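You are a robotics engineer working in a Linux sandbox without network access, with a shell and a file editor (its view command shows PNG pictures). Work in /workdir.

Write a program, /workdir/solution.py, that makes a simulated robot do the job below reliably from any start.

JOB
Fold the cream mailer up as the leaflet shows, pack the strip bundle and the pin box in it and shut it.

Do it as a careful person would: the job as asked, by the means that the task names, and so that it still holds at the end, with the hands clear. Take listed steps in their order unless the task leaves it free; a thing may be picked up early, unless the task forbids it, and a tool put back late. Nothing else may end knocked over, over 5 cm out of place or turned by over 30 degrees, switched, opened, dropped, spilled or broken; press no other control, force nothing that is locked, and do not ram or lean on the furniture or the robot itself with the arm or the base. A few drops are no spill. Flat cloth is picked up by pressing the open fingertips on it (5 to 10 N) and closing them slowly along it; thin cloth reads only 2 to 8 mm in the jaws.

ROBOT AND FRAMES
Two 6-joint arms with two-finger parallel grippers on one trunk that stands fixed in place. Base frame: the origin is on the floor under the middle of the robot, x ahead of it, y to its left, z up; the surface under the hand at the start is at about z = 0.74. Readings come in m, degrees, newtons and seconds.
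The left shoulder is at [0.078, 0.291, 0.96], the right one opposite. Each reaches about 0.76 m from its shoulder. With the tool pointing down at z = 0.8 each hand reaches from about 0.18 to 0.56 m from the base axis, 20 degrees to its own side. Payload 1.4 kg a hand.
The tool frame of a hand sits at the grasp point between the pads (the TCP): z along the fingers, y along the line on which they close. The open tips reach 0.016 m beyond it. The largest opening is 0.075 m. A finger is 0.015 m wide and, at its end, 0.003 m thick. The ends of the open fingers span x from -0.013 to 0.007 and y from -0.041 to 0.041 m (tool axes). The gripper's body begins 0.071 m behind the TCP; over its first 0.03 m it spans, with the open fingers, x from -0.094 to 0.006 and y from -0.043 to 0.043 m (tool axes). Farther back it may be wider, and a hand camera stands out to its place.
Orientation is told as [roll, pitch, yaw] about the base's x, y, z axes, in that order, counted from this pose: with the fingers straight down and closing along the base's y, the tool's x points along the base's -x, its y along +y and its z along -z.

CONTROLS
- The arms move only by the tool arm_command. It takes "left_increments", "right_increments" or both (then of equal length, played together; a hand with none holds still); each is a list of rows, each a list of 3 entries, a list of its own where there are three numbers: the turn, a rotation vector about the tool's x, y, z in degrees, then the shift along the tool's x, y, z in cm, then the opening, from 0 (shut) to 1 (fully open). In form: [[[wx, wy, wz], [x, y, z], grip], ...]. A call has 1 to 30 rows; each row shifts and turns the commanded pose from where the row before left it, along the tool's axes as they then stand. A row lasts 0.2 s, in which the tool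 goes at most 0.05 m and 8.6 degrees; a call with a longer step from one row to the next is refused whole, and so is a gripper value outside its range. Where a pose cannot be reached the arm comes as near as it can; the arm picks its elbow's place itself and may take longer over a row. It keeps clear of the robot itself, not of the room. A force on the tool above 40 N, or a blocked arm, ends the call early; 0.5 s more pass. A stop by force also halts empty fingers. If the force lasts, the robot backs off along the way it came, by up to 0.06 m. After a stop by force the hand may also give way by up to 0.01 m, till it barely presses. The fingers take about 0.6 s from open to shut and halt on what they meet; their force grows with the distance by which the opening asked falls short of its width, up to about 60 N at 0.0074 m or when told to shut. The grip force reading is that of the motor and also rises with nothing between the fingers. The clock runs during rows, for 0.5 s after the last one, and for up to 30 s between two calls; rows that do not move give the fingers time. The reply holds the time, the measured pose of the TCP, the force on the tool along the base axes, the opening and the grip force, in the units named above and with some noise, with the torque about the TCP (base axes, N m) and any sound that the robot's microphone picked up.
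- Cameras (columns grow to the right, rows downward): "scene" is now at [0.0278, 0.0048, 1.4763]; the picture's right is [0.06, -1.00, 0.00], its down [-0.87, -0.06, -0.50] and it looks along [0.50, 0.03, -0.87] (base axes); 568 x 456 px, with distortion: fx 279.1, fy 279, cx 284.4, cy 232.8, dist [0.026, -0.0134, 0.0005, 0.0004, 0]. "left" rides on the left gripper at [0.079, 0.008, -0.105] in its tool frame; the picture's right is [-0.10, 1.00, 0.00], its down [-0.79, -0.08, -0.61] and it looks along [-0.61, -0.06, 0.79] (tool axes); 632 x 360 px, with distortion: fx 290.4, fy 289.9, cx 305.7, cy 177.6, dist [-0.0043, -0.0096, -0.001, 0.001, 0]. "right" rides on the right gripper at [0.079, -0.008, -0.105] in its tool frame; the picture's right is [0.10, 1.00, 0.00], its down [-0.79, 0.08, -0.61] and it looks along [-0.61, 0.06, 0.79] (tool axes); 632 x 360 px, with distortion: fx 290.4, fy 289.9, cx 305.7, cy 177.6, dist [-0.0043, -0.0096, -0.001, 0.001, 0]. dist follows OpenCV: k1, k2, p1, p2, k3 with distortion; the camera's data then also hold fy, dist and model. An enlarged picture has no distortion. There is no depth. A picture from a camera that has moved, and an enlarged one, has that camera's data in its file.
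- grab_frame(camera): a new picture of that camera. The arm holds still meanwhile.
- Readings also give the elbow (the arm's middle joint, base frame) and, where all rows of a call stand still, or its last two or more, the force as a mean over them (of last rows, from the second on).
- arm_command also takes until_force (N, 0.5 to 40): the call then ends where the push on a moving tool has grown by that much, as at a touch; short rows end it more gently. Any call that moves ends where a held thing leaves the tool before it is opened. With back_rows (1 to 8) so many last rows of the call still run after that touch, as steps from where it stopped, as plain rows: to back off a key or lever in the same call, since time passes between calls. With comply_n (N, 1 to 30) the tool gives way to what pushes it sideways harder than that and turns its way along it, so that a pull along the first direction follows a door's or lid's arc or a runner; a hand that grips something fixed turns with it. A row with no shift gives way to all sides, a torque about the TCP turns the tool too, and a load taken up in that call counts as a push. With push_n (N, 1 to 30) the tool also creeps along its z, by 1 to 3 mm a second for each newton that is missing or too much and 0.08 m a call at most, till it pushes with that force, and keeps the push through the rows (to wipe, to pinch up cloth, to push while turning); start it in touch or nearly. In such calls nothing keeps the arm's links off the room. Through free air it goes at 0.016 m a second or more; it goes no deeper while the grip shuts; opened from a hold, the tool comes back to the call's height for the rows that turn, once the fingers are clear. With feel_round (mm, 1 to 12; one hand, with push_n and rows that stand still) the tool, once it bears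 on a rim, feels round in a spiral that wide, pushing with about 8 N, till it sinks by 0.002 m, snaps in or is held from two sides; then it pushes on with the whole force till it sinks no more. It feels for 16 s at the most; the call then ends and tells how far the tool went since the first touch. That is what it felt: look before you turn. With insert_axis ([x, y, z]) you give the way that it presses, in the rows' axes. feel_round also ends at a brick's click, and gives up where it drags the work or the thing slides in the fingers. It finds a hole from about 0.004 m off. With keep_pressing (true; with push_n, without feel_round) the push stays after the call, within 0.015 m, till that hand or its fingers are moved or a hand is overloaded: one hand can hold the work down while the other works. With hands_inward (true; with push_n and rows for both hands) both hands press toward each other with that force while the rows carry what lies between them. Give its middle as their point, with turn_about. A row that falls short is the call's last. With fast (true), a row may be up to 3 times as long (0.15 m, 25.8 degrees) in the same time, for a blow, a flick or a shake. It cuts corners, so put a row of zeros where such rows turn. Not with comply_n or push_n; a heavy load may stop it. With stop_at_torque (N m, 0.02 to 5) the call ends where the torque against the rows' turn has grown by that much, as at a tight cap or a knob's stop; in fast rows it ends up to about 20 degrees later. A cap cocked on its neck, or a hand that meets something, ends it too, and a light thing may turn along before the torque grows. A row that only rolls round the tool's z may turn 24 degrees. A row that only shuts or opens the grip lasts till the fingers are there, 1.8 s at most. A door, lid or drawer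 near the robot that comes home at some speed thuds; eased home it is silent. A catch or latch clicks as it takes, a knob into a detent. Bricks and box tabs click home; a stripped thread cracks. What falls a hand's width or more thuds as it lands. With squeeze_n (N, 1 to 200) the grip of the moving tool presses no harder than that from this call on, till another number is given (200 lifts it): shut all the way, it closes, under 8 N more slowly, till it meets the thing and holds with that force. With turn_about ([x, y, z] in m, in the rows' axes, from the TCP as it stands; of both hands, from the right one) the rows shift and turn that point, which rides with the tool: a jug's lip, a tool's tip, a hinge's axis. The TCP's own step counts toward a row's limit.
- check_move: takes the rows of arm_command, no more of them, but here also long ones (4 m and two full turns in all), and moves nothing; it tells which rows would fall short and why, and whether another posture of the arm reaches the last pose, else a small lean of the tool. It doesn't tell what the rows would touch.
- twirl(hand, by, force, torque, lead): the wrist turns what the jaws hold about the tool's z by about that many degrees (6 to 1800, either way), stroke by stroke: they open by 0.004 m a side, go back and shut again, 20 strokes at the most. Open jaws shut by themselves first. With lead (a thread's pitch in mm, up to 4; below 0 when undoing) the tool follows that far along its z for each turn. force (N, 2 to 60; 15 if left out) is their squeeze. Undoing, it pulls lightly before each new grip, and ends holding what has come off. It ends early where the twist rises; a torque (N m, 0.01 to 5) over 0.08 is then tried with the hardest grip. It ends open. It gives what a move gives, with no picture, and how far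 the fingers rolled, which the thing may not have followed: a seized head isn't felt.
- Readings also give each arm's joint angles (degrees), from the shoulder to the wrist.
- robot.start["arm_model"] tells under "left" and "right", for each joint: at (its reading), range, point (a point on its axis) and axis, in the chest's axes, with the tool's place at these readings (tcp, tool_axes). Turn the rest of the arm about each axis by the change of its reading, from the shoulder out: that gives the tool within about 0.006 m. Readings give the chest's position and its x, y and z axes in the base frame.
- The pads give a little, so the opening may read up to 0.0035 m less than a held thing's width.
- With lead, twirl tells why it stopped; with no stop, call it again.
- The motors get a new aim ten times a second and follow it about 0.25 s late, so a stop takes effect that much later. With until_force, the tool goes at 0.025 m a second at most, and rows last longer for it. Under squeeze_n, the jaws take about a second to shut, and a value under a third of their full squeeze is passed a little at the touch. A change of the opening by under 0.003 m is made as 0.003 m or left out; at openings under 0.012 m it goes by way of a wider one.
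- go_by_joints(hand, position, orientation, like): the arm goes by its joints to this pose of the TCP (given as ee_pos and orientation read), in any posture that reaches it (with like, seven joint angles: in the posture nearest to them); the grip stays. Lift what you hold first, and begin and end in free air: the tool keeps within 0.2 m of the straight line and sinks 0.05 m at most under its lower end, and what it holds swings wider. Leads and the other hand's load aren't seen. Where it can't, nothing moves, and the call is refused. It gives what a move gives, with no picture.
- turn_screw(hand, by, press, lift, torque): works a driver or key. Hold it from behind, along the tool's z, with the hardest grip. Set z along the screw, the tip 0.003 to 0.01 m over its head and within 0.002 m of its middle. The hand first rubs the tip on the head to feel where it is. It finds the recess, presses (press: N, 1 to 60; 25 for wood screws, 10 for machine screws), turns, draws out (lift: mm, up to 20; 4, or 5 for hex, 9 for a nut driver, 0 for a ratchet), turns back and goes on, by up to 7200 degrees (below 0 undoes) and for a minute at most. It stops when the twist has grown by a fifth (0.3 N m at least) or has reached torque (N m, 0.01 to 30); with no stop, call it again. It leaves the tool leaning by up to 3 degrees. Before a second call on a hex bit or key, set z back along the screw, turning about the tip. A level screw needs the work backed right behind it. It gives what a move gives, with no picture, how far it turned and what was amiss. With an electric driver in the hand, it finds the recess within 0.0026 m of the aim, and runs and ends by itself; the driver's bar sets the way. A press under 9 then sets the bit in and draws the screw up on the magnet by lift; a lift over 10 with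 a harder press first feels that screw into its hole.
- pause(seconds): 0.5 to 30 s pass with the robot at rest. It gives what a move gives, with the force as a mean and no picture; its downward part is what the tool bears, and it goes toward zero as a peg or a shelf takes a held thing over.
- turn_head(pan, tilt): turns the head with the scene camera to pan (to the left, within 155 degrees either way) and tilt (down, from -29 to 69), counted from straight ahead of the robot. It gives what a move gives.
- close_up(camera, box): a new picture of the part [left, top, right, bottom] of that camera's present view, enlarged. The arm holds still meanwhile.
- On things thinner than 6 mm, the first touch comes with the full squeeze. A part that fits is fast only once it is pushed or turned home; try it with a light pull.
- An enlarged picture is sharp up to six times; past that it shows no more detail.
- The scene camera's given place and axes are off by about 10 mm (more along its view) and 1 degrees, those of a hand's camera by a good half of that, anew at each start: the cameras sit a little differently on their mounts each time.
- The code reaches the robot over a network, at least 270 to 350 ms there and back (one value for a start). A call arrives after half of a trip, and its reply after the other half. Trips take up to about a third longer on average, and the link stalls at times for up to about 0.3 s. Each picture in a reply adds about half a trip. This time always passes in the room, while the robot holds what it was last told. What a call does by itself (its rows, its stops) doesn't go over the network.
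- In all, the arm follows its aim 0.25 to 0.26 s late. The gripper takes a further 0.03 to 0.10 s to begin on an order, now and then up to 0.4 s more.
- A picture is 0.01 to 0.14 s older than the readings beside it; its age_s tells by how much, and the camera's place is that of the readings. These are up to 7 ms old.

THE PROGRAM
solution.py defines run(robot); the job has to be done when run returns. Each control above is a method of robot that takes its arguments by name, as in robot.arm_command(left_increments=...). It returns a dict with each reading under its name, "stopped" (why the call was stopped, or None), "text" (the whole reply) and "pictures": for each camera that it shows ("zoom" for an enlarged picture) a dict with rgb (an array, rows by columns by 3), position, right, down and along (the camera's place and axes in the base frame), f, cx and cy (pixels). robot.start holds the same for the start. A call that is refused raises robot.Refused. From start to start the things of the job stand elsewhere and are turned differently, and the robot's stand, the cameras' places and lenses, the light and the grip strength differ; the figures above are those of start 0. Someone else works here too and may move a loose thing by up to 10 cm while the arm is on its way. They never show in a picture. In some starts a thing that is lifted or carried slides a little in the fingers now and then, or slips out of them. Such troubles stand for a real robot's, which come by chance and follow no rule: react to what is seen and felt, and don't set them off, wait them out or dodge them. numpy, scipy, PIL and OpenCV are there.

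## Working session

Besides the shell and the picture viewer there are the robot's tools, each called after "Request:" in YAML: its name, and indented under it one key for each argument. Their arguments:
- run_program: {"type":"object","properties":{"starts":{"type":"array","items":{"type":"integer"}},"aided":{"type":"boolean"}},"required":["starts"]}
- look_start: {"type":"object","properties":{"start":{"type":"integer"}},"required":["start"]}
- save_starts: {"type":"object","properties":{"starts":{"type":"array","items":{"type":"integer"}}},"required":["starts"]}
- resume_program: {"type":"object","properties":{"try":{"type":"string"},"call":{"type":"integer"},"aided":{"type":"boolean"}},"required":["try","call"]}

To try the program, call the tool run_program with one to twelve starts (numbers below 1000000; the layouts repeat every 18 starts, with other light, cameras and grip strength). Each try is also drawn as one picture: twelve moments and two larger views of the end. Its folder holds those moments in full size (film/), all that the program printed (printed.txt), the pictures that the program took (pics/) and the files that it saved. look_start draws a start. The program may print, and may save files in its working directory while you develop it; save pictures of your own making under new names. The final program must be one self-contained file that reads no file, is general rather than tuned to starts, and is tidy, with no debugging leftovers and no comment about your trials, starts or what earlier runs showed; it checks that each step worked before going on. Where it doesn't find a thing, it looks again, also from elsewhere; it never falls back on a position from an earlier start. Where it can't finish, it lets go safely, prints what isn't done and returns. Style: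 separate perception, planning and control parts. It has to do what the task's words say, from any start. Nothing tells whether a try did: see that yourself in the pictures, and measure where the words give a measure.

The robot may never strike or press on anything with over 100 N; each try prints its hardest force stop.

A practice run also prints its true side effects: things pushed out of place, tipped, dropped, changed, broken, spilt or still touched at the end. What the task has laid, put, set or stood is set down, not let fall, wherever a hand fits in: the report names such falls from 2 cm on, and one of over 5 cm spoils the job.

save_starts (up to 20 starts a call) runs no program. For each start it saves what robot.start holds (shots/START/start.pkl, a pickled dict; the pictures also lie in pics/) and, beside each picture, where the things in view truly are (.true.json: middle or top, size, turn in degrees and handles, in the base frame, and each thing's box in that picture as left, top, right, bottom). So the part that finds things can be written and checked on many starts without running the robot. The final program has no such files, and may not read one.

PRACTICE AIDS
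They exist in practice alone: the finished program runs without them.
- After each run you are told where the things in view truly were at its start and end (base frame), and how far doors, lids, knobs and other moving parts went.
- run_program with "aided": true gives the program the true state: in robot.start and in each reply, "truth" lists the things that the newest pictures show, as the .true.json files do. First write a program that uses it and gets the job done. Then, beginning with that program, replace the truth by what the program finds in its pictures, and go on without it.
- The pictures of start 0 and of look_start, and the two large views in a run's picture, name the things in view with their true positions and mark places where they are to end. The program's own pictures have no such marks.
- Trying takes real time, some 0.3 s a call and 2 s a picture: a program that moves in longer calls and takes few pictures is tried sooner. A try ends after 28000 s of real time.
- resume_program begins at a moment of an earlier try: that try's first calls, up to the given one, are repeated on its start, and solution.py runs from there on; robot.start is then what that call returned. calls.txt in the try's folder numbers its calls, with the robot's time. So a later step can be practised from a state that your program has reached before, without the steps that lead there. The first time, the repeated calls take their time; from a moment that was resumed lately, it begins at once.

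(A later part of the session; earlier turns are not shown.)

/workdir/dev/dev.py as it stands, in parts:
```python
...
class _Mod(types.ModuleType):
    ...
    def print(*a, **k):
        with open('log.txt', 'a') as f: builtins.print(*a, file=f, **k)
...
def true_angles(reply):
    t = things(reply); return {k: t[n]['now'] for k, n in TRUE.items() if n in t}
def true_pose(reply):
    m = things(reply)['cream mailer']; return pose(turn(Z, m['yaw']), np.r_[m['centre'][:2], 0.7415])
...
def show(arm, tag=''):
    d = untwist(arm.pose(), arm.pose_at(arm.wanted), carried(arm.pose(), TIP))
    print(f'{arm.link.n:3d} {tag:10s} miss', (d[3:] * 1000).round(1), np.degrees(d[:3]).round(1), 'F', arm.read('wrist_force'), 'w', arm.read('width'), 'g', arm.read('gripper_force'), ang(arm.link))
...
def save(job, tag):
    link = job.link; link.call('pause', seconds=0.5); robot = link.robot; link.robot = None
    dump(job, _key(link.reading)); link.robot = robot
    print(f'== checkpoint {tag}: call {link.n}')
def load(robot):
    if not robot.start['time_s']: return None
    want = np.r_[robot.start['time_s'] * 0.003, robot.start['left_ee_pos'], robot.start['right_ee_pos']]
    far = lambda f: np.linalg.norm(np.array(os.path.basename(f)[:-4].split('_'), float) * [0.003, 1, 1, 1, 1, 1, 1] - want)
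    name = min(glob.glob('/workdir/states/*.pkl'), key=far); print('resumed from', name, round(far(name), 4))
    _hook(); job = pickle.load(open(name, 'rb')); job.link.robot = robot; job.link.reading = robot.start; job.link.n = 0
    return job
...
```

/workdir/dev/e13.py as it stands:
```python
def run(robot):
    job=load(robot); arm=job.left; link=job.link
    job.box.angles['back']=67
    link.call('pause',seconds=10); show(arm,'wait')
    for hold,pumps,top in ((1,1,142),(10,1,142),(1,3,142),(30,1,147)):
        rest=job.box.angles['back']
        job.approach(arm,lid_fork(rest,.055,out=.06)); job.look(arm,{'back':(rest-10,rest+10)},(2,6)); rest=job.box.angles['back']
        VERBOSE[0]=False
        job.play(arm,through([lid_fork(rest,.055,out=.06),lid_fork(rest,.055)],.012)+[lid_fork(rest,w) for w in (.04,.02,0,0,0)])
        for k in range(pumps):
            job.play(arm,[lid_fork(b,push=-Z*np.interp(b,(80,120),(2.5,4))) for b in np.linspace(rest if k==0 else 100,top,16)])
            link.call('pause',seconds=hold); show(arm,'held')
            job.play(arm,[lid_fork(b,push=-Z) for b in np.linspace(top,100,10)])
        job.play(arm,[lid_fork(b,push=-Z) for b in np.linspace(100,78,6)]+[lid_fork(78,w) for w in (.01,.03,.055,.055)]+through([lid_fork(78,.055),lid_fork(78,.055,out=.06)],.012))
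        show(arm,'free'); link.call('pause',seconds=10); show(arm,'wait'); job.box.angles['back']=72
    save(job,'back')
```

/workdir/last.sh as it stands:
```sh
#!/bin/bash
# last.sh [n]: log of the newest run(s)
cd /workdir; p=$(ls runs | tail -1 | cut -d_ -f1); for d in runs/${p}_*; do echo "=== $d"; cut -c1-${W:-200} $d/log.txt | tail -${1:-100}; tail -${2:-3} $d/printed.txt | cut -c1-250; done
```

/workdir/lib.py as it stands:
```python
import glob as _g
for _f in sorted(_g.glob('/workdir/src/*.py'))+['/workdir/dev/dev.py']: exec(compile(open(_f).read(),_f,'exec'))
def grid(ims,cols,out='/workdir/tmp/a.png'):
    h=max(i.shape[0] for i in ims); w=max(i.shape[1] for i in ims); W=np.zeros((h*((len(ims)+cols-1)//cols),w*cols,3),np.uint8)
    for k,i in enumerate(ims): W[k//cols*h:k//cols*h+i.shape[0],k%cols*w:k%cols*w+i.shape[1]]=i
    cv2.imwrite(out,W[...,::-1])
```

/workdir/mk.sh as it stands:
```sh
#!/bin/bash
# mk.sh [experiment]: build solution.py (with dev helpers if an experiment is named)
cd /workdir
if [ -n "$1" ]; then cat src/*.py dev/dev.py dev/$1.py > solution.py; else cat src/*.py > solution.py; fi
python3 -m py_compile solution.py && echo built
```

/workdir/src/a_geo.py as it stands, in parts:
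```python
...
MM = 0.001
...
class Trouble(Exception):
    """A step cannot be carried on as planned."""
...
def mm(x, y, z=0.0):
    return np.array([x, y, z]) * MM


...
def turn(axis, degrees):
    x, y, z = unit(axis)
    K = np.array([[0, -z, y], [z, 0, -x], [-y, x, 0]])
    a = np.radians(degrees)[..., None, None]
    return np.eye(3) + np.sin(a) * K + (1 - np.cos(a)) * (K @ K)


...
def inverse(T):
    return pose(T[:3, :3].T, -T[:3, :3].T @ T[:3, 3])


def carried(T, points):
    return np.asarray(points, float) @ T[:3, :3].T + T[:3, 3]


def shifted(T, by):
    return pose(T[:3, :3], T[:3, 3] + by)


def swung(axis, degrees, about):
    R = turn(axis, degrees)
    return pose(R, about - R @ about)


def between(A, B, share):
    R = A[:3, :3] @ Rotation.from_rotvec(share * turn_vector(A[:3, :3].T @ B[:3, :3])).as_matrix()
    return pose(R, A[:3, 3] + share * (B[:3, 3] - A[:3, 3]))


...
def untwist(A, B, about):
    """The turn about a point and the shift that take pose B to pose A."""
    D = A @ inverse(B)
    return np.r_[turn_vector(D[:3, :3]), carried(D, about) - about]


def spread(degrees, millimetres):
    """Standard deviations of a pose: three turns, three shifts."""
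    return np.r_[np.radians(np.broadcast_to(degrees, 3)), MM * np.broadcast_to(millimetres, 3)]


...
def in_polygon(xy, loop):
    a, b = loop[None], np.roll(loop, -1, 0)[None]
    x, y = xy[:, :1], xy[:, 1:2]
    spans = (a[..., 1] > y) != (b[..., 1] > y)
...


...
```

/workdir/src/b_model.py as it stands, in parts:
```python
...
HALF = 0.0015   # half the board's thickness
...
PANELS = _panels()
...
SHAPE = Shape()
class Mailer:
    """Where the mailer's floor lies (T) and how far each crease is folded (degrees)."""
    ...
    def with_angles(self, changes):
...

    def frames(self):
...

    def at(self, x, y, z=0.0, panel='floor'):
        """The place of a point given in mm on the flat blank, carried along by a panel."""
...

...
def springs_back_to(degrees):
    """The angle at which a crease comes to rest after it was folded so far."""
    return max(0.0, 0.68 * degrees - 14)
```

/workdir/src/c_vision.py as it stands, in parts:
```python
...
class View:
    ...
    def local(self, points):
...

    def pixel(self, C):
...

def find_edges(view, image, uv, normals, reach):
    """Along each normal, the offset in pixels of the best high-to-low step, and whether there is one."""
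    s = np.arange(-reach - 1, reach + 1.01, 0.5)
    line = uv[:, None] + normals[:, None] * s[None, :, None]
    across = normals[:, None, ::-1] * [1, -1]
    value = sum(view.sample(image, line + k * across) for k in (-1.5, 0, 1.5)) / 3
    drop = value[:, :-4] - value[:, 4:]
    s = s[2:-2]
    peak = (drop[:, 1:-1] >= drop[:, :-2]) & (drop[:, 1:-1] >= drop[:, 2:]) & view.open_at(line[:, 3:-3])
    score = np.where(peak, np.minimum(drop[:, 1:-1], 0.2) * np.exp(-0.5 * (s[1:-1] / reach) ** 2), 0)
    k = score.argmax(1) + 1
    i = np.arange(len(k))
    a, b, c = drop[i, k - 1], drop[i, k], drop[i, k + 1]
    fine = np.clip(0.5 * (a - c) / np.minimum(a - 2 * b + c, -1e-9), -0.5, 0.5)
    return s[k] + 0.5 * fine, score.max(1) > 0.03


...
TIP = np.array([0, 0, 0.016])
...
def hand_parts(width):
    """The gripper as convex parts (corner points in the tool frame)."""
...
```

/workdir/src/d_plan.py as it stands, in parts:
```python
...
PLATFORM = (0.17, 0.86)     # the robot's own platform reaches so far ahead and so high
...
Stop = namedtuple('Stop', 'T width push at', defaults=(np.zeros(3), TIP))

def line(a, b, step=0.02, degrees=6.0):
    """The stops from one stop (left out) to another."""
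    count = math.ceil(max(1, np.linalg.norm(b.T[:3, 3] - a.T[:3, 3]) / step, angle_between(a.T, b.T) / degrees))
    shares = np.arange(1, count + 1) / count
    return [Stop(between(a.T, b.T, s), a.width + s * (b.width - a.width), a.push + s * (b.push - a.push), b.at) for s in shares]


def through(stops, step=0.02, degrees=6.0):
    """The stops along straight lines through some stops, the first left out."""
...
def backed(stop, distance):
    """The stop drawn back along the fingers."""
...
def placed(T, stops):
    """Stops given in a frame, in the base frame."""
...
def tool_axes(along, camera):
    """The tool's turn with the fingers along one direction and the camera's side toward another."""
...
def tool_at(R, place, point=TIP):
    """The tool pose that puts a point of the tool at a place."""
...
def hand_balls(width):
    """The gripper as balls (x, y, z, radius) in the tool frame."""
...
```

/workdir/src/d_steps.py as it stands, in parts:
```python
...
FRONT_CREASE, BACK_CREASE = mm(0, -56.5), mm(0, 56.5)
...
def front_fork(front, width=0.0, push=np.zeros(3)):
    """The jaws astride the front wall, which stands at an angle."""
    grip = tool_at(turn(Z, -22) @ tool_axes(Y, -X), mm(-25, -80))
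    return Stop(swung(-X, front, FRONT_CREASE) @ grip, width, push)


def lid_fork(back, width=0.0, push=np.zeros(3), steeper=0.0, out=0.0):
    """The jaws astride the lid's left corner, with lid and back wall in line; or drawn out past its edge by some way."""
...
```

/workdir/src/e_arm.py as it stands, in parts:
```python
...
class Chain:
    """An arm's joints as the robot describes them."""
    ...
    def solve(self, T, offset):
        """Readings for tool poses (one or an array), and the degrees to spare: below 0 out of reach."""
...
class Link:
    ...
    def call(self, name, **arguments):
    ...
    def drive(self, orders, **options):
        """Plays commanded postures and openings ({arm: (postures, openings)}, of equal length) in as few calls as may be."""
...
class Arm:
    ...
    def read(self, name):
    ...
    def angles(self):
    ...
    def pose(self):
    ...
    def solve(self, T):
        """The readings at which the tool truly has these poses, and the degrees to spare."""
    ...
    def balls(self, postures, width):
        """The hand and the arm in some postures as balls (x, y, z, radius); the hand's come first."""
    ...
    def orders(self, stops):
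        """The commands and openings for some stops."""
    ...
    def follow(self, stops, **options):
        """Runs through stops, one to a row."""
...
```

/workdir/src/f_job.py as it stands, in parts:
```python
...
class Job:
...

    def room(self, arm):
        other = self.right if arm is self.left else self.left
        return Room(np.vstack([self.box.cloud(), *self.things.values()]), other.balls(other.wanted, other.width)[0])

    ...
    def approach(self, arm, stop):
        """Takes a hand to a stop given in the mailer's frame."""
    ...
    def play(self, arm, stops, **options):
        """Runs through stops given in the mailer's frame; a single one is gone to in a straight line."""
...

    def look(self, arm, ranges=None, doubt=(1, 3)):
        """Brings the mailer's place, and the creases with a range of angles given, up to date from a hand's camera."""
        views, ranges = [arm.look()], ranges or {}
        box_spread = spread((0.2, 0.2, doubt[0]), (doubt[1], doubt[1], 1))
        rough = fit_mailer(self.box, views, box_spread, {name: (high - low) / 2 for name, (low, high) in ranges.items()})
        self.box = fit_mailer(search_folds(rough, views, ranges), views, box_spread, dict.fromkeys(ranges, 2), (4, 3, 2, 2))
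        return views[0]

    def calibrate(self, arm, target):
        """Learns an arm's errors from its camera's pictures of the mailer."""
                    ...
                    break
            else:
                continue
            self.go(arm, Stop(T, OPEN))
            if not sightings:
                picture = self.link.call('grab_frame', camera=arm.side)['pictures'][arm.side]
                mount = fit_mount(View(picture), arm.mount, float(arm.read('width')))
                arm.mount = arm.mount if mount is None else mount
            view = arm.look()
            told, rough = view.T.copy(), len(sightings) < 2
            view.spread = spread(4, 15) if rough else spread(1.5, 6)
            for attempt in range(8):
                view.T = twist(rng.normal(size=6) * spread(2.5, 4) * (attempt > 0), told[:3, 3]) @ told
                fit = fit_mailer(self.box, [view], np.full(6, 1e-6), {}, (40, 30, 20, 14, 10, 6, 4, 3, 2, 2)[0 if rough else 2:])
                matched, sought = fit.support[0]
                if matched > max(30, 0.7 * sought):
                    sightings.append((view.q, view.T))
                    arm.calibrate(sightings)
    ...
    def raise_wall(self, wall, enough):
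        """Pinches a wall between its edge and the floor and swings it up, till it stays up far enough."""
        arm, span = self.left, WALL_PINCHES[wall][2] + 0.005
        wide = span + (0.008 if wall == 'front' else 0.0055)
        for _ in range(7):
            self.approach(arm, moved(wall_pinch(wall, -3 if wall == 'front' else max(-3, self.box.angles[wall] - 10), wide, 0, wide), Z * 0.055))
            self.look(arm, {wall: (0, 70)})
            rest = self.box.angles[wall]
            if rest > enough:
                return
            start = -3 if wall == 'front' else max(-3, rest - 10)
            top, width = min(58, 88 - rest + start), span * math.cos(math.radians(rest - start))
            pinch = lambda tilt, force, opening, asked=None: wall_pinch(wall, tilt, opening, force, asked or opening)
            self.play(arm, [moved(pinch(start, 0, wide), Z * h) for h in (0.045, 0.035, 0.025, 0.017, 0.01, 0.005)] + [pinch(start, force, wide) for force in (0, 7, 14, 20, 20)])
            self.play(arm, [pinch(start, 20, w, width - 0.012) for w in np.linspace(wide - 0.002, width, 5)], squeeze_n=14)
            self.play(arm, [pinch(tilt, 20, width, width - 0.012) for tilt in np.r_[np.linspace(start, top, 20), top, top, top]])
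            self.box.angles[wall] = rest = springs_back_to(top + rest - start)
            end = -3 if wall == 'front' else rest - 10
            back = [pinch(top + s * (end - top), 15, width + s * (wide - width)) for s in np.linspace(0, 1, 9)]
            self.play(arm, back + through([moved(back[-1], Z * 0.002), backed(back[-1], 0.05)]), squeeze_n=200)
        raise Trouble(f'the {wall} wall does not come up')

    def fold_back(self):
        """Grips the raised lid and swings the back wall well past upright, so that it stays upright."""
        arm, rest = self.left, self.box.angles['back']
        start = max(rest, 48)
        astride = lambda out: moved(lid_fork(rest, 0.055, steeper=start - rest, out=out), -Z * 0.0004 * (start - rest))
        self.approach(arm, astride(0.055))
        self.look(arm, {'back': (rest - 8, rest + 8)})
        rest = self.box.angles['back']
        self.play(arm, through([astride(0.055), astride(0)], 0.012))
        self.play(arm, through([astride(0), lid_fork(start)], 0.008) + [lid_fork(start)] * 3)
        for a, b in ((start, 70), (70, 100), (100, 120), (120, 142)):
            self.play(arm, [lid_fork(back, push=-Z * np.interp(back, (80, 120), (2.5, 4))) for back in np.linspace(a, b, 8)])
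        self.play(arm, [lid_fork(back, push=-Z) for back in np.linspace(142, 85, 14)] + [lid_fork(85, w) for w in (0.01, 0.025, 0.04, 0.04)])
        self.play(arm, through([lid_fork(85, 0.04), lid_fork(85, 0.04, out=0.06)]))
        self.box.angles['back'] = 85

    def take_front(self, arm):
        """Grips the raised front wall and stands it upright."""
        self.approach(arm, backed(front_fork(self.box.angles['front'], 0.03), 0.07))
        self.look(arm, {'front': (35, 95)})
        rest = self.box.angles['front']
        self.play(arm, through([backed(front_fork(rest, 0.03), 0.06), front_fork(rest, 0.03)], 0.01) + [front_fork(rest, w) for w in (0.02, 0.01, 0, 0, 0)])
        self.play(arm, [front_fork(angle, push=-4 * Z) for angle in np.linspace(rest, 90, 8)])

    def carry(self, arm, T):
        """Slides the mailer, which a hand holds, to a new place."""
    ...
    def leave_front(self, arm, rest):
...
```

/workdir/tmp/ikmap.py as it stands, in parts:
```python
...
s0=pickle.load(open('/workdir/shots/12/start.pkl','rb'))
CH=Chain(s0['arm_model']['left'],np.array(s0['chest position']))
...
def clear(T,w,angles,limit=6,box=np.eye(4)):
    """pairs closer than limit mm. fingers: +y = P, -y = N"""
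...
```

Request:
resume_program:
  try: "033_start12"
  call: 91
  aided: true

```text
start 12: the program crashed; ended at 240 s after 5 calls; force stops 0; side effects: kit box lid is still touched; kit box flap is still touched; kit box left dust is still touched; picture: runs/034_start12/film.png
truly, at the start (base frame, m): cream mailer middle [0.396, 0.21, 0.741], turned 9.0 degrees; strip bundle middle [0.318, -0.092, 0.756], turned 101.0 degrees; cream mailer inside top [0.396, 0.214, 0.743], turned 9.0 degrees; pin box middle [0.406, -0.074, 0.756], turned 94.0 degrees; cream mailer left back ear middle [0.27, 0.276, 0.741], turned to 0.0 degrees (shut 90.0, open 0.0); cream mailer left outer wall middle [0.275, 0.191, 0.741], turned to -0.0 degrees (shut 90.0, open 0.0); cream mailer back wall middle [0.383, 0.295, 0.741], turned to -0.0 degrees (shut 90.0, open 0.0); cream mailer left wall top middle [0.242, 0.186, 0.741], turned to 0.0 degrees (shut 90.0, open 0.0); cream mailer left lid wing middle [0.267, 0.363, 0.741], turned to 0.0 degrees (shut 90.0, open 0.0); cream mailer left inner wall middle [0.21, 0.181, 0.741], turned to 0.0 degrees (shut 90.0, open 0.0); cream mailer lid middle [0.37, 0.378, 0.741], turned to -0.0 degrees (shut 90.0, open 0.0); cream mailer left front ear middle [0.296, 0.108, 0.741], turned to -0.0 degrees (shut 90.0, open 0.0); cream mailer front wall middle [0.41, 0.125, 0.741], turned to 0.0 degrees (shut 90.0, open 0.0); cream mailer right back ear middle [0.496, 0.311, 0.741], turned to 0.0 degrees (shut 90.0, open 0.0); cream mailer tuck flap middle [0.357, 0.458, 0.741], turned to -0.0 degrees (shut 90.0, open 0.0); cream mailer right lid wing middle [0.472, 0.395, 0.741], turned to 0.0 degrees (shut 90.0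, open 0.0)
truly, at the end (base frame, m): cream mailer middle [0.409, 0.191, 0.742], turned -8.0 degrees; strip bundle middle [0.318, -0.092, 0.756], turned 101.0 degrees; cream mailer inside top [0.409, 0.195, 0.743], turned -8.0 degrees; pin box middle [0.406, -0.074, 0.756], turned 94.0 degrees; cream mailer left lid wing middle [0.302, 0.176, 0.816], turned to -0.3 degrees (shut 90.0, open 0.0); cream mailer left front ear middle [0.285, 0.133, 0.763], turned to 0.0 degrees (shut 90.0, open 0.0); cream mailer tuck flap middle [0.396, 0.098, 0.865], turned to 1.0 degrees (shut 90.0, open 0.0); cream mailer lid middle [0.405, 0.162, 0.816], turned to 6.4 degrees (shut 90.0, open 0.0); cream mailer front wall middle [0.398, 0.116, 0.764], turned to 48.9 degrees (shut 90.0, open 0.0); cream mailer left outer wall middle [0.287, 0.208, 0.742], turned to 0.0 degrees (shut 90.0, open 0.0); cream mailer left back ear middle [0.3, 0.243, 0.762], turned to -1.5 degrees (shut 90.0, open 0.0); cream mailer left wall top middle [0.255, 0.213, 0.742], turned to 0.4 degrees (shut 90.0, open 0.0); cream mailer back wall middle [0.414, 0.226, 0.762], turned to 136.1 degrees (shut 90.0, open 0.0); cream mailer left inner wall middle [0.223, 0.217, 0.742], turned to -0.0 degrees (shut 90.0, open 0.0); cream mailer right lid wing middle [0.507, 0.146, 0.816], turned to 0.3 degrees (shut 90.0, open 0.0); cream mailer right front ear middle [0.512, 0.101, 0.763], turned to -0.0 degrees (shut 90.0, open 0.0)
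truly, parts that move: cream mailer left back ear turns from 90 (shut) to 0 (open) degrees: 0 at the start, -1.5 to 0.7 on the way, -1.5 at the end; cream mailer left outer wall turns from 90 (shut) to 0 (open) degrees: -0 at the start, -0 to 0.5 on the way, 0 at the end; cream mailer back wall turns from 90 (shut) to 0 (open) degrees: -0 at the start, -0 to 136.1 on the way, 136.1 at the end; cream mailer left wall top turns from 90 (shut) to 0 (open) degrees: 0 at the start, 0 to 0.4 on the way, 0.4 at the end; cream mailer left lid wing turns from 90 (shut) to 0 (open) degrees: 0 at the start, -0.5 to 0.7 on the way, -0.3 at the end; cream mailer left inner wall turns from 90 (shut) to 0 (open) degrees: 0 at the start, 0 to 0 on the way, -0 at the end; cream mailer lid turns from 90 (shut) to 0 (open) degrees: -0 at the start, -0.5 to 11.9 on the way, 6.4 at the end; cream mailer left front ear turns from 90 (shut) to 0 (open) degrees: -0 at the start, -0 to -0 on the way, 0 at the end
Traceback (most recent call last):
  File "solution.py", line 1055, in run
    job.play(arm,[lid_fork(b,push=-Z*np.interp(b,(80,120),(2.5,4))) for b in np.linspace(rest if k==0 else 100,top,16)])
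    ~~~~~~~~^^^^^^^^^^^^^^^^^^^^^^^^^^^^^^^^^^^^^^^^^^^^^^^^^^^^^^^^^^^^^^^^^^^^^^^^^^^^^^^^^^^^^^^^^^^^^^^^^^^^^^^^^^^^
  File "solution.py", line 1027, in _shown
    _play(self, arm, stops, **kw)
    ~~~~~^^^^^^^^^^^^^^^^^^^^^^^^
  File "solution.py", line 857, in play
    arm.follow(line(arm.last, stops[0], 0.008, 4) + stops[1:], **options)
    ~~~~~~~~~~^^^^^^^^^^^^^^^^^^^^^^^^^^^^^^^^^^^^^^^^^^^^^^^^^^^^^^^^^^^
  File "solution.py", line 774, in follow
    self.link.drive({self: self.orders(stops)}, **options)
    ~~~~~~~~~~~~~~~^^^^^^^^^^^^^^^^^^^^^^^^^^^^^^^^^^^^^^^
  File "solution.py", line 692, in drive
    raise Trouble(f'the arm was stopped: {stopped or "out of reach"}')
<run_path>.Trouble: the arm was stopped: out of reach
```

```bash
cd /workdir && W=200 ./last.sh 60 | sed 's/miss.*g [0-9.]* //'; grep -n pause runs/034_start12/calls.txt | cut -c1-80 | tail -1
```

```text
=== runs/034_start12
resumed from /workdir/states/218.1_0.3006_0.2990_0.9469_0.2928_-0.4096_0.9530.pkl 0.0001
  1 wait       front=49 back=66 lid=1 ear_b+=-1 | [0.398, 0.2, 0.741] -7.0 t0
    look l [(81, 115)] [  2.56 -11.24  -5.15   0.58] back=60(66)
   # 5 left hand out of reach, approached as far as the arm can: row 16 (row 16: the arm would meet the robot's body; short by 0.003 m and 1.0 degrees)
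  File "solution.py", line 692, in drive
    raise Trouble(f'the arm was stopped: {stopped or "out of reach"}')
<run_path>.Trouble: the arm was stopped: out of reach
92:92 228.9 s pause
```

```bash
cd /workdir && python3 - <<'E'
s=open('dev/e13.py').read()
s=s.replace("        for k in range(pumps):","        job.play(arm,[lid_fork(b,push=-Z) for b in np.linspace(rest,85,5)]); job.carry(arm,pose(turn(Z,-5),np.array([.435,.21,job.box.T[2,3]]))); rest=85\n        for k in range(pumps):").replace("    link.call('pause',seconds=10); show(arm,'wait')\n    for","    for").replace("(30,1,147)","(30,1,149)")
open('dev/e13.py','w').write(s)
E
./mk.sh e13
```

```text
built
```

Request:
resume_program:
  try: "033_start12"
  call: 91
  aided: true

```text
start 12: the program ran to its end; ended at 409 s after 47 calls; force stops 0; side effects: none; picture: runs/035_start12/film.png
truly, at the start (base frame, m): cream mailer middle [0.396, 0.21, 0.741], turned 9.0 degrees; strip bundle middle [0.318, -0.092, 0.756], turned 101.0 degrees; cream mailer inside top [0.396, 0.214, 0.743], turned 9.0 degrees; pin box middle [0.406, -0.074, 0.756], turned 94.0 degrees; cream mailer left back ear middle [0.27, 0.276, 0.741], turned to 0.0 degrees (shut 90.0, open 0.0); cream mailer left outer wall middle [0.275, 0.191, 0.741], turned to -0.0 degrees (shut 90.0, open 0.0); cream mailer back wall middle [0.383, 0.295, 0.741], turned to -0.0 degrees (shut 90.0, open 0.0); cream mailer left wall top middle [0.242, 0.186, 0.741], turned to 0.0 degrees (shut 90.0, open 0.0); cream mailer left lid wing middle [0.267, 0.363, 0.741], turned to 0.0 degrees (shut 90.0, open 0.0); cream mailer left inner wall middle [0.21, 0.181, 0.741], turned to 0.0 degrees (shut 90.0, open 0.0);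 cream mailer lid middle [0.37, 0.378, 0.741], turned to -0.0 degrees (shut 90.0, open 0.0); cream mailer left front ear middle [0.296, 0.108, 0.741], turned to -0.0 degrees (shut 90.0, open 0.0); cream mailer front wall middle [0.41, 0.125, 0.741], turned to 0.0 degrees (shut 90.0, open 0.0); cream mailer right back ear middle [0.496, 0.311, 0.741], turned to 0.0 degrees (shut 90.0, open 0.0); cream mailer tuck flap middle [0.357, 0.458, 0.741], turned to -0.0 degrees (shut 90.0, open 0.0); cream mailer right lid wing middle [0.472, 0.395, 0.741], turned to 0.0 degrees (shut 90.0, open 0.0)
truly, at the end (base frame, m): cream mailer middle [0.468, 0.2, 0.741], turned -9.0 degrees; strip bundle middle [0.318, -0.092, 0.756], turned 101.0 degrees; cream mailer inside top [0.469, 0.204, 0.743], turned -9.0 degrees; pin box middle [0.406, -0.074, 0.756], turned 94.0 degrees; cream mailer left lid wing middle [0.378, 0.293, 0.854], turned to 0.9 degrees (shut 90.0, open 0.0); cream mailer tuck flap middle [0.483, 0.291, 0.933], turned to 0.6 degrees (shut 90.0, open 0.0); cream mailer left back ear middle [0.365, 0.28, 0.769], turned to -0.4 degrees (shut 90.0, open 0.0); cream mailer lid middle [0.481, 0.277, 0.853], turned to 1.0 degrees (shut 90.0, open 0.0); cream mailer left wall top middle [0.314, 0.225, 0.742], turned to 0.7 degrees (shut 90.0, open 0.0); cream mailer left inner wall middle [0.282, 0.23, 0.743], turned to 0.0 degrees (shut 90.0, open 0.0); cream mailer left outer wall middle [0.347, 0.219, 0.742], turned to 0.8 degrees (shut 90.0, open 0.0); cream mailer back wall middle [0.478, 0.261, 0.771], turned to 78.5 degrees (shut 90.0, open 0.0); cream mailer left front ear middle [0.343, 0.144, 0.762], turned to -0.0 degrees (shut 90.0, open 0.0); cream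 mailer right lid wing middle [0.583, 0.26, 0.854], turned to 0.3 degrees (shut 90.0, open 0.0); cream mailer front wall middle [0.456, 0.125, 0.763], turned to 48.2 degrees (shut 90.0, open 0.0); cream mailer right back ear middle [0.591, 0.243, 0.769], turned to -1.1 degrees (shut 90.0, open 0.0)
truly, parts that move: cream mailer left back ear turns from 90 (shut) to 0 (open) degrees: 0 at the start, -9.9 to 0 on the way, -0.4 at the end; cream mailer left outer wall turns from 90 (shut) to 0 (open) degrees: -0 at the start, -0 to 1.9 on the way, 0.8 at the end; cream mailer back wall turns from 90 (shut) to 0 (open) degrees: -0 at the start, -0 to 140.9 on the way, 78.5 at the end; cream mailer left wall top turns from 90 (shut) to 0 (open) degrees: 0 at the start, 0 to 0.7 on the way, 0.7 at the end; cream mailer left lid wing turns from 90 (shut) to 0 (open) degrees: 0 at the start, -0.5 to 4.3 on the way, 0.9 at the end; cream mailer left inner wall turns from 90 (shut) to 0 (open) degrees: 0 at the start, 0 to 0 on the way, 0 at the end; cream mailer lid turns from 90 (shut) to 0 (open) degrees: -0 at the start, -0.5 to 14 on the way, 1 at the end; cream mailer left front ear turns from 90 (shut) to 0 (open) degrees: -0 at the start, -0 to -0 on the way, -0 at the end
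```

```bash
cd /workdir && W=200 ./last.sh 60 | sed 's/miss.*g [0-9.]* //'; grep -n pause runs/035_start12/calls.txt | cut -c1-80 | tail -1
```

```text
=== runs/035_start12
resumed from /workdir/states/218.1_0.3006_0.2990_0.9469_0.2928_-0.4096_0.9530.pkl 0.0001
    look l [(81, 114)] [  2.45 -11.12  -4.54   0.37] back=60(66)
  7 held       front=49 back=137 lid=7 ear_b-=-3 | [0.457, 0.203, 0.741] -7.0 t0
  9 free       front=49 back=75 lid=1 ear_b+=-1 | [0.457, 0.209, 0.741] -5.0 t0
 10 wait       front=49 back=75 lid=1 ear_b+=-1 | [0.457, 0.209, 0.741] -5.0 t0
    look l [(111, 138)] [-0.48 22.02 -0.74 -0.59] back=72(75)
 17 held       front=49 back=137 lid=6 ear_b-=-4 | [0.434, 0.207, 0.741] -6.0 t0
 19 free       front=49 back=77 lid=1 ear_b+=-1 | [0.434, 0.209, 0.741] -5.0 t0
 20 wait       front=49 back=77 lid=1 ear_b+=-1 | [0.434, 0.209, 0.741] -5.0 t0
    look l [(93, 137)] [-0.47 -0.93 -2.16 -0.88] back=72(77)
 27 held       front=48 back=137 lid=7 ear_b-=-3 | [0.431, 0.207, 0.741] -6.0 t0
 30 held       front=48 back=137 lid=7 ear_b-=-3 | [0.432, 0.207, 0.741] -6.0 t0
 33 held       front=48 back=137 lid=7 ear_b-=-3 | [0.432, 0.207, 0.741] -6.0 t0
 35 free       front=48 back=78 lid=1 ear_b+=-1 | [0.431, 0.209, 0.741] -5.0 t0
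 36 wait       front=48 back=78 lid=1 ear_b+=-1 | [0.431, 0.209, 0.741] -5.0 t0
    look l [(86, 129)] [-0.61 -3.57 -1.85 -0.4 ] back=70(78)
 43 held       front=48 back=141 lid=11 ear_b-=-10 | [0.467, 0.196, 0.741] -9.0 t0
 45 free       front=48 back=78 lid=1 ear_b+=-1 outer-=1 wing-=1 | [0.468, 0.2, 0.741] -9.0 t0
 46 wait       front=48 back=78 lid=1 ear_b+=-1 outer-=1 wing-=1 | [0.468, 0.2, 0.741] -9.0 t0
== checkpoint back: call 47
138:138 409.3 s pause
```

```bash
cd /workdir
cat >> src/d_steps.py <<'E'


def mirrored(stops, side):
    """Stops laid out for the mailer's right side (+1), for either side."""
    flip, swap = np.diag([side, 1, 1, 1.0]), np.diag([1, side, 1, 1.0])
    return [Stop(flip @ stop.T @ swap, stop.width, stop.push * [side, 1, 1], stop.at * [1, side, 1]) for stop in stops]


def from_side(tilt, lean):
    """The tool's turn when it comes from the right (tilt) and from the front (lean), with its camera to the front."""
    return turn(Y, tilt) @ turn(X, lean) @ tool_axes(-Z, -Y)


def surface(parts, step=0.002):
    """Points along all lines between the corners of convex parts."""
    return np.vstack([np.linspace(a, b, 2 + int(np.linalg.norm(b - a) / step)) for part in parts
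                      for i, a in enumerate(part) for b in part[:i]])


FINGERS = surface([hand_parts(0.0)[k] for k in (0, 1, 4, 5)])


def bearing_on(box, panel, R, x, y, gap=0.0):
    """The shut hand, turned so, with its tip behind a point (mm) of a panel and just touching the panel's outer face."""
    F = box.frames()[panel]
    T = tool_at(R, carried(F, mm(x, y)))
    points = carried(inverse(F) @ T, FINGERS)
    depth = points[in_polygon(points[:, :2], SHAPE.outline[panel]), 2].max()
    return Stop(shifted(T, -F[:3, 2] * (depth + HALF + gap)), 0.0)


def ear_sweep(ear, wall, start, end):
    """The right front or back ear pushed round from one angle to another, with the way to it and off it."""
    front = ear == 'ear_f'
    box = Mailer(np.eye(4), {'front' if front else 'back': wall})

    def stop(angle, gap=0.0):
        R = from_side(*(np.interp(angle, (0, 140), ends) for ends in (((30, 40), (35, 20)) if front else ((45, 40), (5, 15)))))
        return bearing_on(box.with_angles({ear + '+': angle}), ear + '+', R, 127, -80 if front else 80, gap)

    return [backed(stop(start, 0.012), 0.05), stop(start, 0.012)], [stop(a) for a in np.linspace(start, end, 2 + int(abs(end - start) / 7))]


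# The side wall's roll: the leading fingertip's x and z (mm), the tool's tilt, and the opening (mm).
SIDE_ROLL = [(192, 22, 55, 0), (180, 52, 55, 0), (163, 74, 55, 0), (142, 90, 52, 0), (120, 99, 50, 0), (98, 102, 50, 8), (80, 99, 50, 28),
             (66, 91, 48, 48), (56, 80, 38, 53), (51, 66, 26, 52), (50, 52, 18, 50), (54, 38, 11, 45), (63, 26, 4, 35), (76, 20, 0, 21)]


def side_stop(x, z, tilt, opening, y=-12):
    width = opening * MM
    return Stop(tool_at(from_side(tilt, 25), mm(x, y, z), TIP + Y * width / 2), width)
E
cat >> tmp/ikmap.py <<'E'
CR=Chain(s0['arm_model']['right'],np.array(s0['chest position']))
XS=np.arange(.28,.461,.03); YY=np.arange(.34,-.01,-.03)
def wmap(ch,stops,yaw):
    Ts=np.array([s.T for s in stops]); B=np.array([[pose(turn(Z,yaw),[x,y,.7415]) for y in YY] for x in XS[::-1]])
    T=B[:,:,None]@Ts; q,s=ch.solve(T,0); b=hand_balls(.03)
    c=b[:,:3]@np.swapaxes(T[...,:3,:3],-1,-2)+T[...,None,:3,3]
    gap=(np.maximum(c[...,0]-PLATFORM[0],c[...,2]-PLATFORM[1])-b[:,3]).min(-1)
    return np.minimum(s,gap*1000-3).min(-1)
def wshow(name,maps):
    print(name,'(cols y=.34...01)')
    for i,x in enumerate(XS[::-1]): print('%.2f '%x+' | '.join(''.join('#' if v>12 else '+' if v>5 else '-' if v>0 else '.' for v in M[i]) for M in maps))
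def hands(a,b):
    A,B=hand_balls(a.width),hand_balls(b.width)
    return round(1000*(cdist(carried(a.T,A[:,:3]),carried(b.T,B[:,:3]))-A[:,3:]-B[:,3]).min())
E
cat > tmp/m9.py <<'E'
exec(open('/workdir/tmp/ikmap.py').read())
A=Stop(swung(-X,90,FRONT_CREASE)@tool_at(turn(Z,-25)@tool_axes(Y,-X),mm(-55,-80)),0.)
base={'front':90,'back':78}
ops={}
for ear,wall,other in (('ear_f',90,{}),('ear_b',78,{'ear_f+':80})):
    way,sw=ear_sweep(ear,wall,0,140); ops[ear]=way+sw
    for k in (0,7,14,21): print(ear,k,(carried(sw[k].T,TIP)*1000).round(),hands(A,sw[k]),clear(sw[k].T,0,{**base,**other,ear+'+':140*k/21},8))
ops['roll']=[side_stop(*r) for r in SIDE_ROLL]; ops['end']=ops['roll'][-5:]
for r,s in list(zip(SIDE_ROLL,ops['roll']))[::2]+[(0,ops['roll'][-1])]: print(r,hands(A,s),clear(s.T,s.width,{**base,'ear_f+':90,'ear_b+':90,'outer+':90},10) if r==0 or r[0]<70 else clear(s.T,s.width,base,10))
for yaw in (-120,-90,-60,-30): wshow(f'yaw {yaw} earf earb roll anchor',[wmap(CR,ops[k],yaw) for k in ('ear_f','ear_b','roll')]+[wmap(CH,[A],yaw)])
E
python3 tmp/m9.py
```

```text
ear_f 0 [127. -65.  24.] 126 P1:ear_f+=-0 N1:ear_f+=-0
ear_f 7 [120. -34.  24.] 124 P1:ear_f+=1 N1:ear_f+=2
ear_f 14 [ 93. -19.  24.] 105 P1:ear_f+=1 N1:ear_f+=2
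ear_f 21 [ 67. -26.  24.] 85 P1:ear_f+=0 P2:front=6 P2:ear_f+=0 P3:front=6 P3:ear_f+=7 N1:ear_f+=1 N2:front=6 N2:ear_f+=4 N3:front=6 N3:ear_f+=7
ear_b 0 [127.  75.  20.] 178 P1:ear_b+=-0 P2:ear_b+=1 N1:ear_b+=1 N2:ear_b+=3
ear_b 7 [121.  40.  28.] 154 P1:ear_b+=1 P2:ear_b+=6 N1:ear_b+=2
ear_b 14 [92. 25. 31.] 117 P1:ear_b+=0 P2:wing+=7 P3:wing+=-4 P4:wing+=-2 N1:ear_b+=2 rack:wing+=-11
ear_b 21 [66. 33. 29.] 90 P1:ear_b+=0 P2:ear_b+=4 P2:wing+=2 P3:wing+=-7 P4:wing+=-4 N1:ear_b+=1 N2:ear_b+=6 N2:wing+=1 N3:wing+=-3 N4:wing+=-1 rack:lid=5 rack:wing+=-15 motor:wing+=5
(192, 22, 55, 0) 213 
(163, 74, 55, 0) 171 
(120, 99, 50, 0) 124 
(80, 99, 50, 28) 86 
(56, 80, 38, 53) 68 P1:inner+=9 P2:inner+=4 P3:inner+=4 P4:inner+=5 N1:ear_f+=3 N1:outer+=2 N1:top+=9 rack:inner+=10
(50, 52, 18, 50) 50 N1:ear_f+=5 N1:outer+=2 N1:top+=10 N2:outer+=8 rack:inner+=-10
(63, 26, 4, 35) 39 N1:ear_f+=6 N1:outer+=3 N1:top+=6 N1:inner+=7 N2:ear_f+=8 N2:outer+=5 N2:top+=6 N2:inner+=7 N3:outer+=9 N3:top+=8 N3:inner+=8 N4:inner+=9 rack:inner+=-15 motor:inner+=4
0 40 N1:ear_f+=6 N1:outer+=2 N1:top+=3 N1:inner+=5 N2:ear_f+=6 N2:outer+=3 N2:top+=3 N2:inner+=3 N3:ear_f+=8 N3:outer+=6 N3:top+=4 N3:inner+=4 N4:inner+=5 rack:inner+=-15 motor:inner+=1
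yaw -120 earf earb roll anchor (cols y=.34...01)
0.46 ............ | +########### | ......+++--. | ......--+###
0.43 ............ | ############ | ............ | ......-++###
0.40 ............ | ############ | ............ | ......-++###
0.37 ............ | ############ | ............ | ......-+####
0.34 ............ | ............ | ............ | ......-+####
0.31 ............ | ............ | ............ | ......-+####
0.28 ............ | ............ | ............ | ......-#####
yaw -90 earf earb roll anchor (cols y=.34...01)
0.46 +########### | .....-+##### | .....####### | -+##########
0.43 ............ | ...+######## | ....+####### | -+##########
0.40 ............ | .-########## | ....######## | -+##########
0.37 ............ | +########### | ...######### | .-+#########
0.34 ............ | ############ | ............ | .-+#########
0.31 ............ | ############ | ............ | ..+#########
0.28 ............ | ............ | ............ | ............
yaw -60 earf earb roll anchor (cols y=.34...01)
0.46 ....+####### | ............ | .....-###++- | ############
0.43 ...######### | ............ | .....####### | ############
0.40 ..########## | ............ | ....######## | ############
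0.37 .########### | ............ | ...+######## | ############
0.34 ############ | ............ | ..-######### | ------------
0.31 ............ | .........++# | ..########## | ............
0.28 ............ | ......+##### | ..---------- | ............
yaw -30 earf earb roll anchor (cols y=.34...01)
0.46 ............ | ............ | ............ | ############
0.43 ............ | ............ | ............ | ############
0.40 ..........-+ | ............ | ............ | ############
0.37 ........+### | ............ | ............ | ............
0.34 ......+##### | ............ | ............ | ............
0.31 ....-####### | ............ | ............ | ............
0.28 ...+######## | ............ | ............ | ............
```

```bash
cd /workdir && python3 - <<'E'
s=open('src/d_steps.py').read()
s=s.replace('''def from_side(tilt, lean):
    """The tool's turn when it comes from the right (tilt) and from the front (lean), with its camera to the front."""
    return turn(Y, tilt) @ turn(X, lean) @ tool_axes(-Z, -Y)
''','''def from_side(tilt, lean, spin=0):
    """The tool's turn when it comes from the right (tilt) and from the front (lean); spin takes its camera from the front to the right."""
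    return turn(Y, tilt) @ turn(X, lean) @ turn(Z, spin) @ tool_axes(-Z, -Y)
''')
s=s.replace('''def ear_sweep(ear, wall, start, end):''','''# For each ear: where it is pushed (mm on the blank), and the tool's tilt, lean and spin with the ear flat and folded right over.
EARS = {'ear_f': ((127, -80), (25, 22, 70), (38, 12, 70)), 'ear_b': ((124, 78), (50, 18, 0), (50, 32, 0))}


def ear_sweep(ear, wall, start, end):''')
s=s.replace('''    front = ear == 'ear_f'
    box = Mailer(np.eye(4), {'front' if front else 'back': wall})
''','''    box, (point, first, last) = Mailer(np.eye(4), {PANELS[ear + '+'][0]: wall}), EARS[ear]
''')
s=s.replace('''        R = from_side(*(np.interp(angle, (0, 140), ends) for ends in (((30, 40), (35, 20)) if front else ((45, 40), (5, 15)))))
''','''        R = from_side(*(np.interp(angle, (0, 140), ends) for ends in zip(first, last)))
''').replace("R, 127, -80 if front else 80, gap)","R, *point, gap)")
open('src/d_steps.py','w').write(s)
s=open('tmp/m9.py').read()
s=s[:s.index('for r,s in list')]+'''
for yaw in (-90,-70,-50): wshow(f'R yaw {yaw} earf earb roll anchor',[wmap(CR,ops[k],yaw) for k in ('ear_f','ear_b','roll')]+[wmap(CH,[A],yaw)])
for yaw in (-105,-90,-75): wshow(f'L yaw {yaw} earf earb roll anchor',[wmap(CH,mirrored(ops[k],-1),yaw) for k in ('ear_f','ear_b','roll')]+[wmap(CR,ops['end'][-1:],yaw)])
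'''
open('tmp/m9.py','w').write(s)
E
python3 tmp/m9.py
```

```text
ear_f 0 [127. -63.  24.] 67 P1:ear_f+=3 P2:ear_f+=6 N1:ear_f+=0 N2:ear_f+=6
ear_f 7 [123. -36.  24.] 72 P1:ear_f+=1 P2:ear_f+=6 N1:ear_f+=0 N2:ear_f+=6
ear_f 14 [ 98. -19.  24.] 58 P1:ear_f+=0 P2:ear_f+=5 N1:ear_f+=2
ear_f 21 [ 66. -27.  24.] 36 P1:ear_f+=-0 P2:front=2 P2:ear_f+=1 P3:front=6 P3:ear_f+=7 N1:ear_f+=3 N2:ear_f+=7
ear_b 0 [124.  82.  17.] 176 P1:ear_b+=1 P2:ear_b+=-0 N1:ear_b+=2 N2:ear_b+=2
ear_b 7 [119.  42.  25.] 155 P1:ear_b+=0 P2:ear_b+=4 N1:ear_b+=1 N2:ear_b+=7
ear_b 14 [93. 27. 28.] 124 P1:ear_b+=0 N1:ear_b+=2
ear_b 21 [67. 36. 26.] 98 P1:ear_b+=0 P3:wing+=3 P4:wing+=3 N1:ear_b+=1 rack:wing+=4
R yaw -90 earf earb roll anchor (cols y=.34...01)
0.46 ..########## | ..########## | .....####### | -+##########
0.43 .########### | -########### | ....+####### | -+##########
0.40 -########### | ############ | ....######## | -+##########
0.37 ------------ | ############ | ...######### | .-+#########
0.34 ............ | ############ | ............ | .-+#########
0.31 ............ | ------------ | ............ | ..+#########
0.28 ............ | ............ | ............ | ............
R yaw -70 earf earb roll anchor (cols y=.34...01)
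0.46 ...-######## | ............ | .....+###### | ############
0.43 ..-######### | .........-++ | ....+####### | ############
0.40 .-########## | .....-###### | ...-######## | ############
0.37 .########### | ...-######## | ...######### | ############
0.34 +########### | ..+######### | ..-######### | ############
0.31 ############ | .########### | ..++++++++++ | ............
0.28 ------------ | ############ | ............ | ............
R yaw -50 earf earb roll anchor (cols y=.34...01)
0.46 .......-#### | ............ | ............ | ############
0.43 ......###### | ............ | ............ | ############
0.40 ....+####### | ............ | .......--... | ############
0.37 ...+######## | ............ | ...-######## | ++++++++++++
0.34 ..+######### | ............ | ...######### | ............
0.31 .-########## | ........++## | ..+######### | ............
0.28 .########### | ......###### | ..########## | ............
L yaw -105 earf earb roll anchor (cols y=.34...01)
0.46 ..-+######## | ..........-+ | .....+###### | .....+######
0.43 ..-+######## | .......-#### | ....-####### | .....#######
0.40 ...-+####### | .....+###### | ....+####### | ....########
0.37 ....-####### | ....+####### | ...-+####### | ....########
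0.34 ....-+###### | ...+######## | ...+######## | ............
0.31 .....-++++++ | ..-+######## | ............ | ............
0.28 ............ | ..+######### | ............ | ............
L yaw -90 earf earb roll anchor (cols y=.34...01)
0.46 +########### | ....######## | .-########## | .....#######
0.43 +########### | ...######### | .+########## | ....+#######
0.40 -+########## | ..########## | .+########## | ....########
0.37 .----------- | .+########## | .+########## | ...#########
0.34 ............ | .+########## | ............ | ............
0.31 ............ | ------------ | ............ | ............
0.28 ............ | ............ | ............ | ............
L yaw -75 earf earb roll anchor (cols y=.34...01)
0.46 ############ | +########### | ############ | .....#######
0.43 ------------ | ############ | ############ | ....+#######
0.40 ............ | ############ | ............ | ...-########
0.37 ............ | ############ | ............ | ...#########
0.34 ............ | ............ | ............ | ..-#########
0.31 ............ | ............ | ............ | ............
0.28 ............ | ............ | ............ | ............
```

```bash
cd /workdir && python3 - <<'E'
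s=open('src/d_steps.py').read()
s=s.replace("(50, 18, 0), (50, 32, 0)","(50, 18, 0), (50, 36, 0)").replace("(25, 22, 70), (38, 12, 70)","(25, 22, 70), (44, 10, 70)")
s=s.replace("turn(Z, -22) @ tool_axes(Y, -X), mm(-25, -80))","turn(Z, -24) @ tool_axes(Y, -X), mm(-50, -80))")
s=s[:s.index("# The side wall's roll")]+'''# A side wall's way up and over: the leading fingertip's x, y and z (mm), the tool's tilt, and the opening (mm).
SHOVEL = [(258, -62, 63, 45, 0), (205, -28, 10, 45, 0)]
SIDE_UP = [(196, -24, 30, 48, 0), (182, -18, 52, 52, 0), (164, -12, 74, 52, 0), (142, -12, 90, 50, 0), (120, -12, 99, 50, 0), (99, -12, 102, 50, 8)]
SIDE_OVER = [(80, -12, 99, 50, 28), (66, -12, 91, 48, 48), (56, -12, 80, 38, 53), (51, -12, 66, 26, 52), (50, -12, 52, 18, 50),
             (54, -12, 38, 11, 45), (63, -12, 26, 4, 35), (76, -12, 20, 0, 21)]


def side_stop(x, y, z, tilt, opening):
    width = opening * MM
    return Stop(tool_at(from_side(tilt, 25), mm(x, y, z), TIP + Y * width / 2), width)


def side_pinch(width=0.0, push=np.zeros(3), height=20):
    """The jaws astride the right double wall."""
    return Stop(tool_at(from_side(0, 25), mm(90, -12, height)), width, push)
'''
open('src/d_steps.py','w').write(s)

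s=open('src/f_job.py').read()
s=s.replace('''    def room(self, arm):
        other = self.right if arm is self.left else self.left
''','''    def other(self, arm):
        return self.right if arm is self.left else self.left

    def picture(self, arm):
        """A hand camera's picture, with the other arm masked."""
        view, other = arm.look(), self.other(arm)
        view.hide_balls(other.balls(other.angles(), other.width)[0])
        return view

    def hold(self, seconds):
        self.link.call('pause', seconds=seconds)

    def room(self, arm):
        other = self.other(arm)
''').replace("views, ranges = [arm.look()]","views, ranges = [self.picture(arm)]").replace("view = arm.look()\n            told","view = self.picture(arm)\n            told")
s=s.replace('''    def look(self, arm, ranges''','''    def together(self, ways):
        """Takes both hands through their stops ({arm: stops}, equally many, in the base frame) in step."""
        rows = {arm: [] for arm in ways}
        for legs in zip(*[zip([arm.last] + stops, stops) for arm, stops in ways.items()]):
            count = max(len(line(a, b, 0.012, 4)) for a, b in legs)
            for arm, (a, b) in zip(ways, legs):
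                rows[arm] += line(a, b, least=count)
        self.link.drive({arm: arm.orders(stops) for arm, stops in rows.items()})

    def look(self, arm, ranges''')
s=s.replace("for tilt in np.r_[np.linspace(start, top, 20), top, top, top]])","for tilt in np.linspace(start, top, 20)])\n            self.hold(3)")
a=s.index("        for a, b in ((start, 70)"); b=s.index("        self.play(arm, [lid_fork(back, push=-Z) for")
s=s[:a]+"        self.play(arm, [lid_fork(back, push=-Z * np.interp(back, (80, 120), (2.5, 4))) for back in np.linspace(start, 142, 28)])\n        self.hold(8)\n"+s[b:]
s=s.replace("np.linspace(142, 85, 14)] + [lid_fork(85, w) for w in (0.01, 0.025, 0.04, 0.04)]","np.linspace(142, 78, 16)] + [lid_fork(78, w) for w in (0.01, 0.03, 0.055, 0.055)]").replace("through([lid_fork(85, 0.04), lid_fork(85, 0.04, out=0.06)])","through([lid_fork(78, 0.055), lid_fork(78, 0.055, out=0.06)], 0.012)").replace("self.box.angles['back'] = 85","self.box.angles['back'] = 77")
s=s.replace("for angle in np.linspace(rest, 90, 8)])","for angle in np.linspace(rest, 90, 8)])\n        self.box.angles['front'] = 90")
s+='''
    # ------------------------------------------------------------ ears and side walls

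    def press(self, arm, force):
        """The hand that holds the mailer presses it on the table."""
        arm.follow(line(arm.last, arm.last._replace(push=-force * Z), least=3))

    def fold_ear(self, side, ear):
        """Pushes an ear well past square, till it stays nearly square."""
        arm, name, top = self.right if side > 0 else self.left, ear + '+-'[side < 0], 140
        wall = PANELS[name][0]
        sweep = lambda start, end: [mirrored(stops, side) for stops in ear_sweep(ear, self.box.angles[wall], start, end)]
        self.approach(arm, sweep(self.box.angles[name], top)[0][0])
        for _ in range(3):
            self.look(arm, {name: (-5, 110), 'back': (self.box.angles['back'] - 5, self.box.angles['back'] + 5)})
            if self.box.angles[name] > 72:
                return
            way, stops = sweep(self.box.angles[name], top)
            self.play(arm, through(way, 0.012) + stops)
            self.hold(5)
            self.box.angles[name] = rest = springs_back_to(top)
            self.play(arm, sweep(top, rest - 10)[1] + through(sweep(rest - 10, top)[0][::-1], 0.012))
            top += 8
        raise Trouble(f'the ear {name} does not stay in')

    def roll_side(self, side, lifted):
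        arm = self.right if side > 0 else self.left
        holder, course = self.other(arm), lambda rows: mirrored([side_stop(*row) for row in rows], side)
        held = holder.last
        self.approach(arm, course(SHOVEL)[0])
        holder.follow(line(held, Stop(lifted @ held.T, 0.0), 0.008, 2))
        self.look_up(arm)
        self.play(arm, through(course(SHOVEL), 0.01))
        self.look_up(arm)
        self.together({arm: placed(self.box.T, course(SIDE_UP[:2])), holder: [Stop(between(held.T, holder.last.T, 0.8), 0.0), held]})
        self.look_up(arm)
        rows = SIDE_UP[1:] + SIDE_OVER
        for k in range(0, len(rows) - 1, 2):
            self.play(arm, through(course(rows[k:k + 3]), 0.008, 4))
            self.look_up(arm)
        self.play(arm, mirrored([side_pinch(w) for w in (0.015, 0.008, 0, 0, 0)], side))
        self.look_up(arm)

    def look_up(self, arm):
        self.other(arm).look()
        show(arm, 'seen')
'''
open('src/f_job.py','w').write(s)

s=open('src/d_plan.py').read()
s=s.replace("def line(a, b, step=0.02, degrees=6.0):","def line(a, b, step=0.02, degrees=6.0, least=1):").replace("count = math.ceil(max(1, np.linalg.norm(b.T","count = math.ceil(max(least, np.linalg.norm(b.T")
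open('src/d_plan.py','w').write(s)
s=open('src/c_vision.py').read()
s=s.replace('''

def find_edges(''','''
    def hide_balls(self, balls):
        mask, C = np.zeros(self.hidden.shape, np.uint8), self.local(balls[:, :3])
        for (u, v), centre, radius in zip(self.pixel(C), C, balls[:, 3]):
            if centre[2] > 0.4 * np.linalg.norm(centre):
                cv2.circle(mask, (round(u), round(v)), round(self.f[0] * (radius + 0.003) / centre[2]), 1, -1)
        self.hidden |= mask > 0


def find_edges(''')
open('src/c_vision.py','w').write(s)
s=open('src/b_model.py').read()
s=s.replace("after it was folded so far.","after it was held folded so far for a few seconds.").replace("0.68 * degrees - 14","0.62 * degrees - 8")
open('src/b_model.py','w').write(s)
s=open('dev/dev.py').read()
s+='''
def fix(job):
    """dev: take the mailer's state from the truth"""
    t = job.link.truth; z = job.box.T[2, 3]; job.box.T = true_pose(t); job.box.T[2, 3] = z; job.box.angles.update(true_angles(t))
def spot(job, x, y, yaw): return pose(turn(Z, yaw), [x, y, job.box.T[2, 3]])
'''
open('dev/dev.py','w').write(s)
E
cat > dev/e14.py <<'E'
def run(robot):
    job=load(robot); L,R,link=job.left,job.right,job.link
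    L.adrift=R.adrift=False
    # from the flat checkpoint
    job.raise_wall('front',44); job.take_front(L); job.carry(L,spot(job,.42,.2,-12)); job.leave_front(L,55)
    job.raise_wall('back',22); job.fold_back()
    job.take_front(L); job.carry(L,spot(job,.37,.25,-75)); job.press(L,10)
    save(job,'anchored')
    job.calibrate(R,job.box.at(130,0,0)); print(R.offset,untwist(R.stand,np.eye(4),R.base)/spread(1,1))
    save(job,'right')
E
./mk.sh e14
```

```text
built
```

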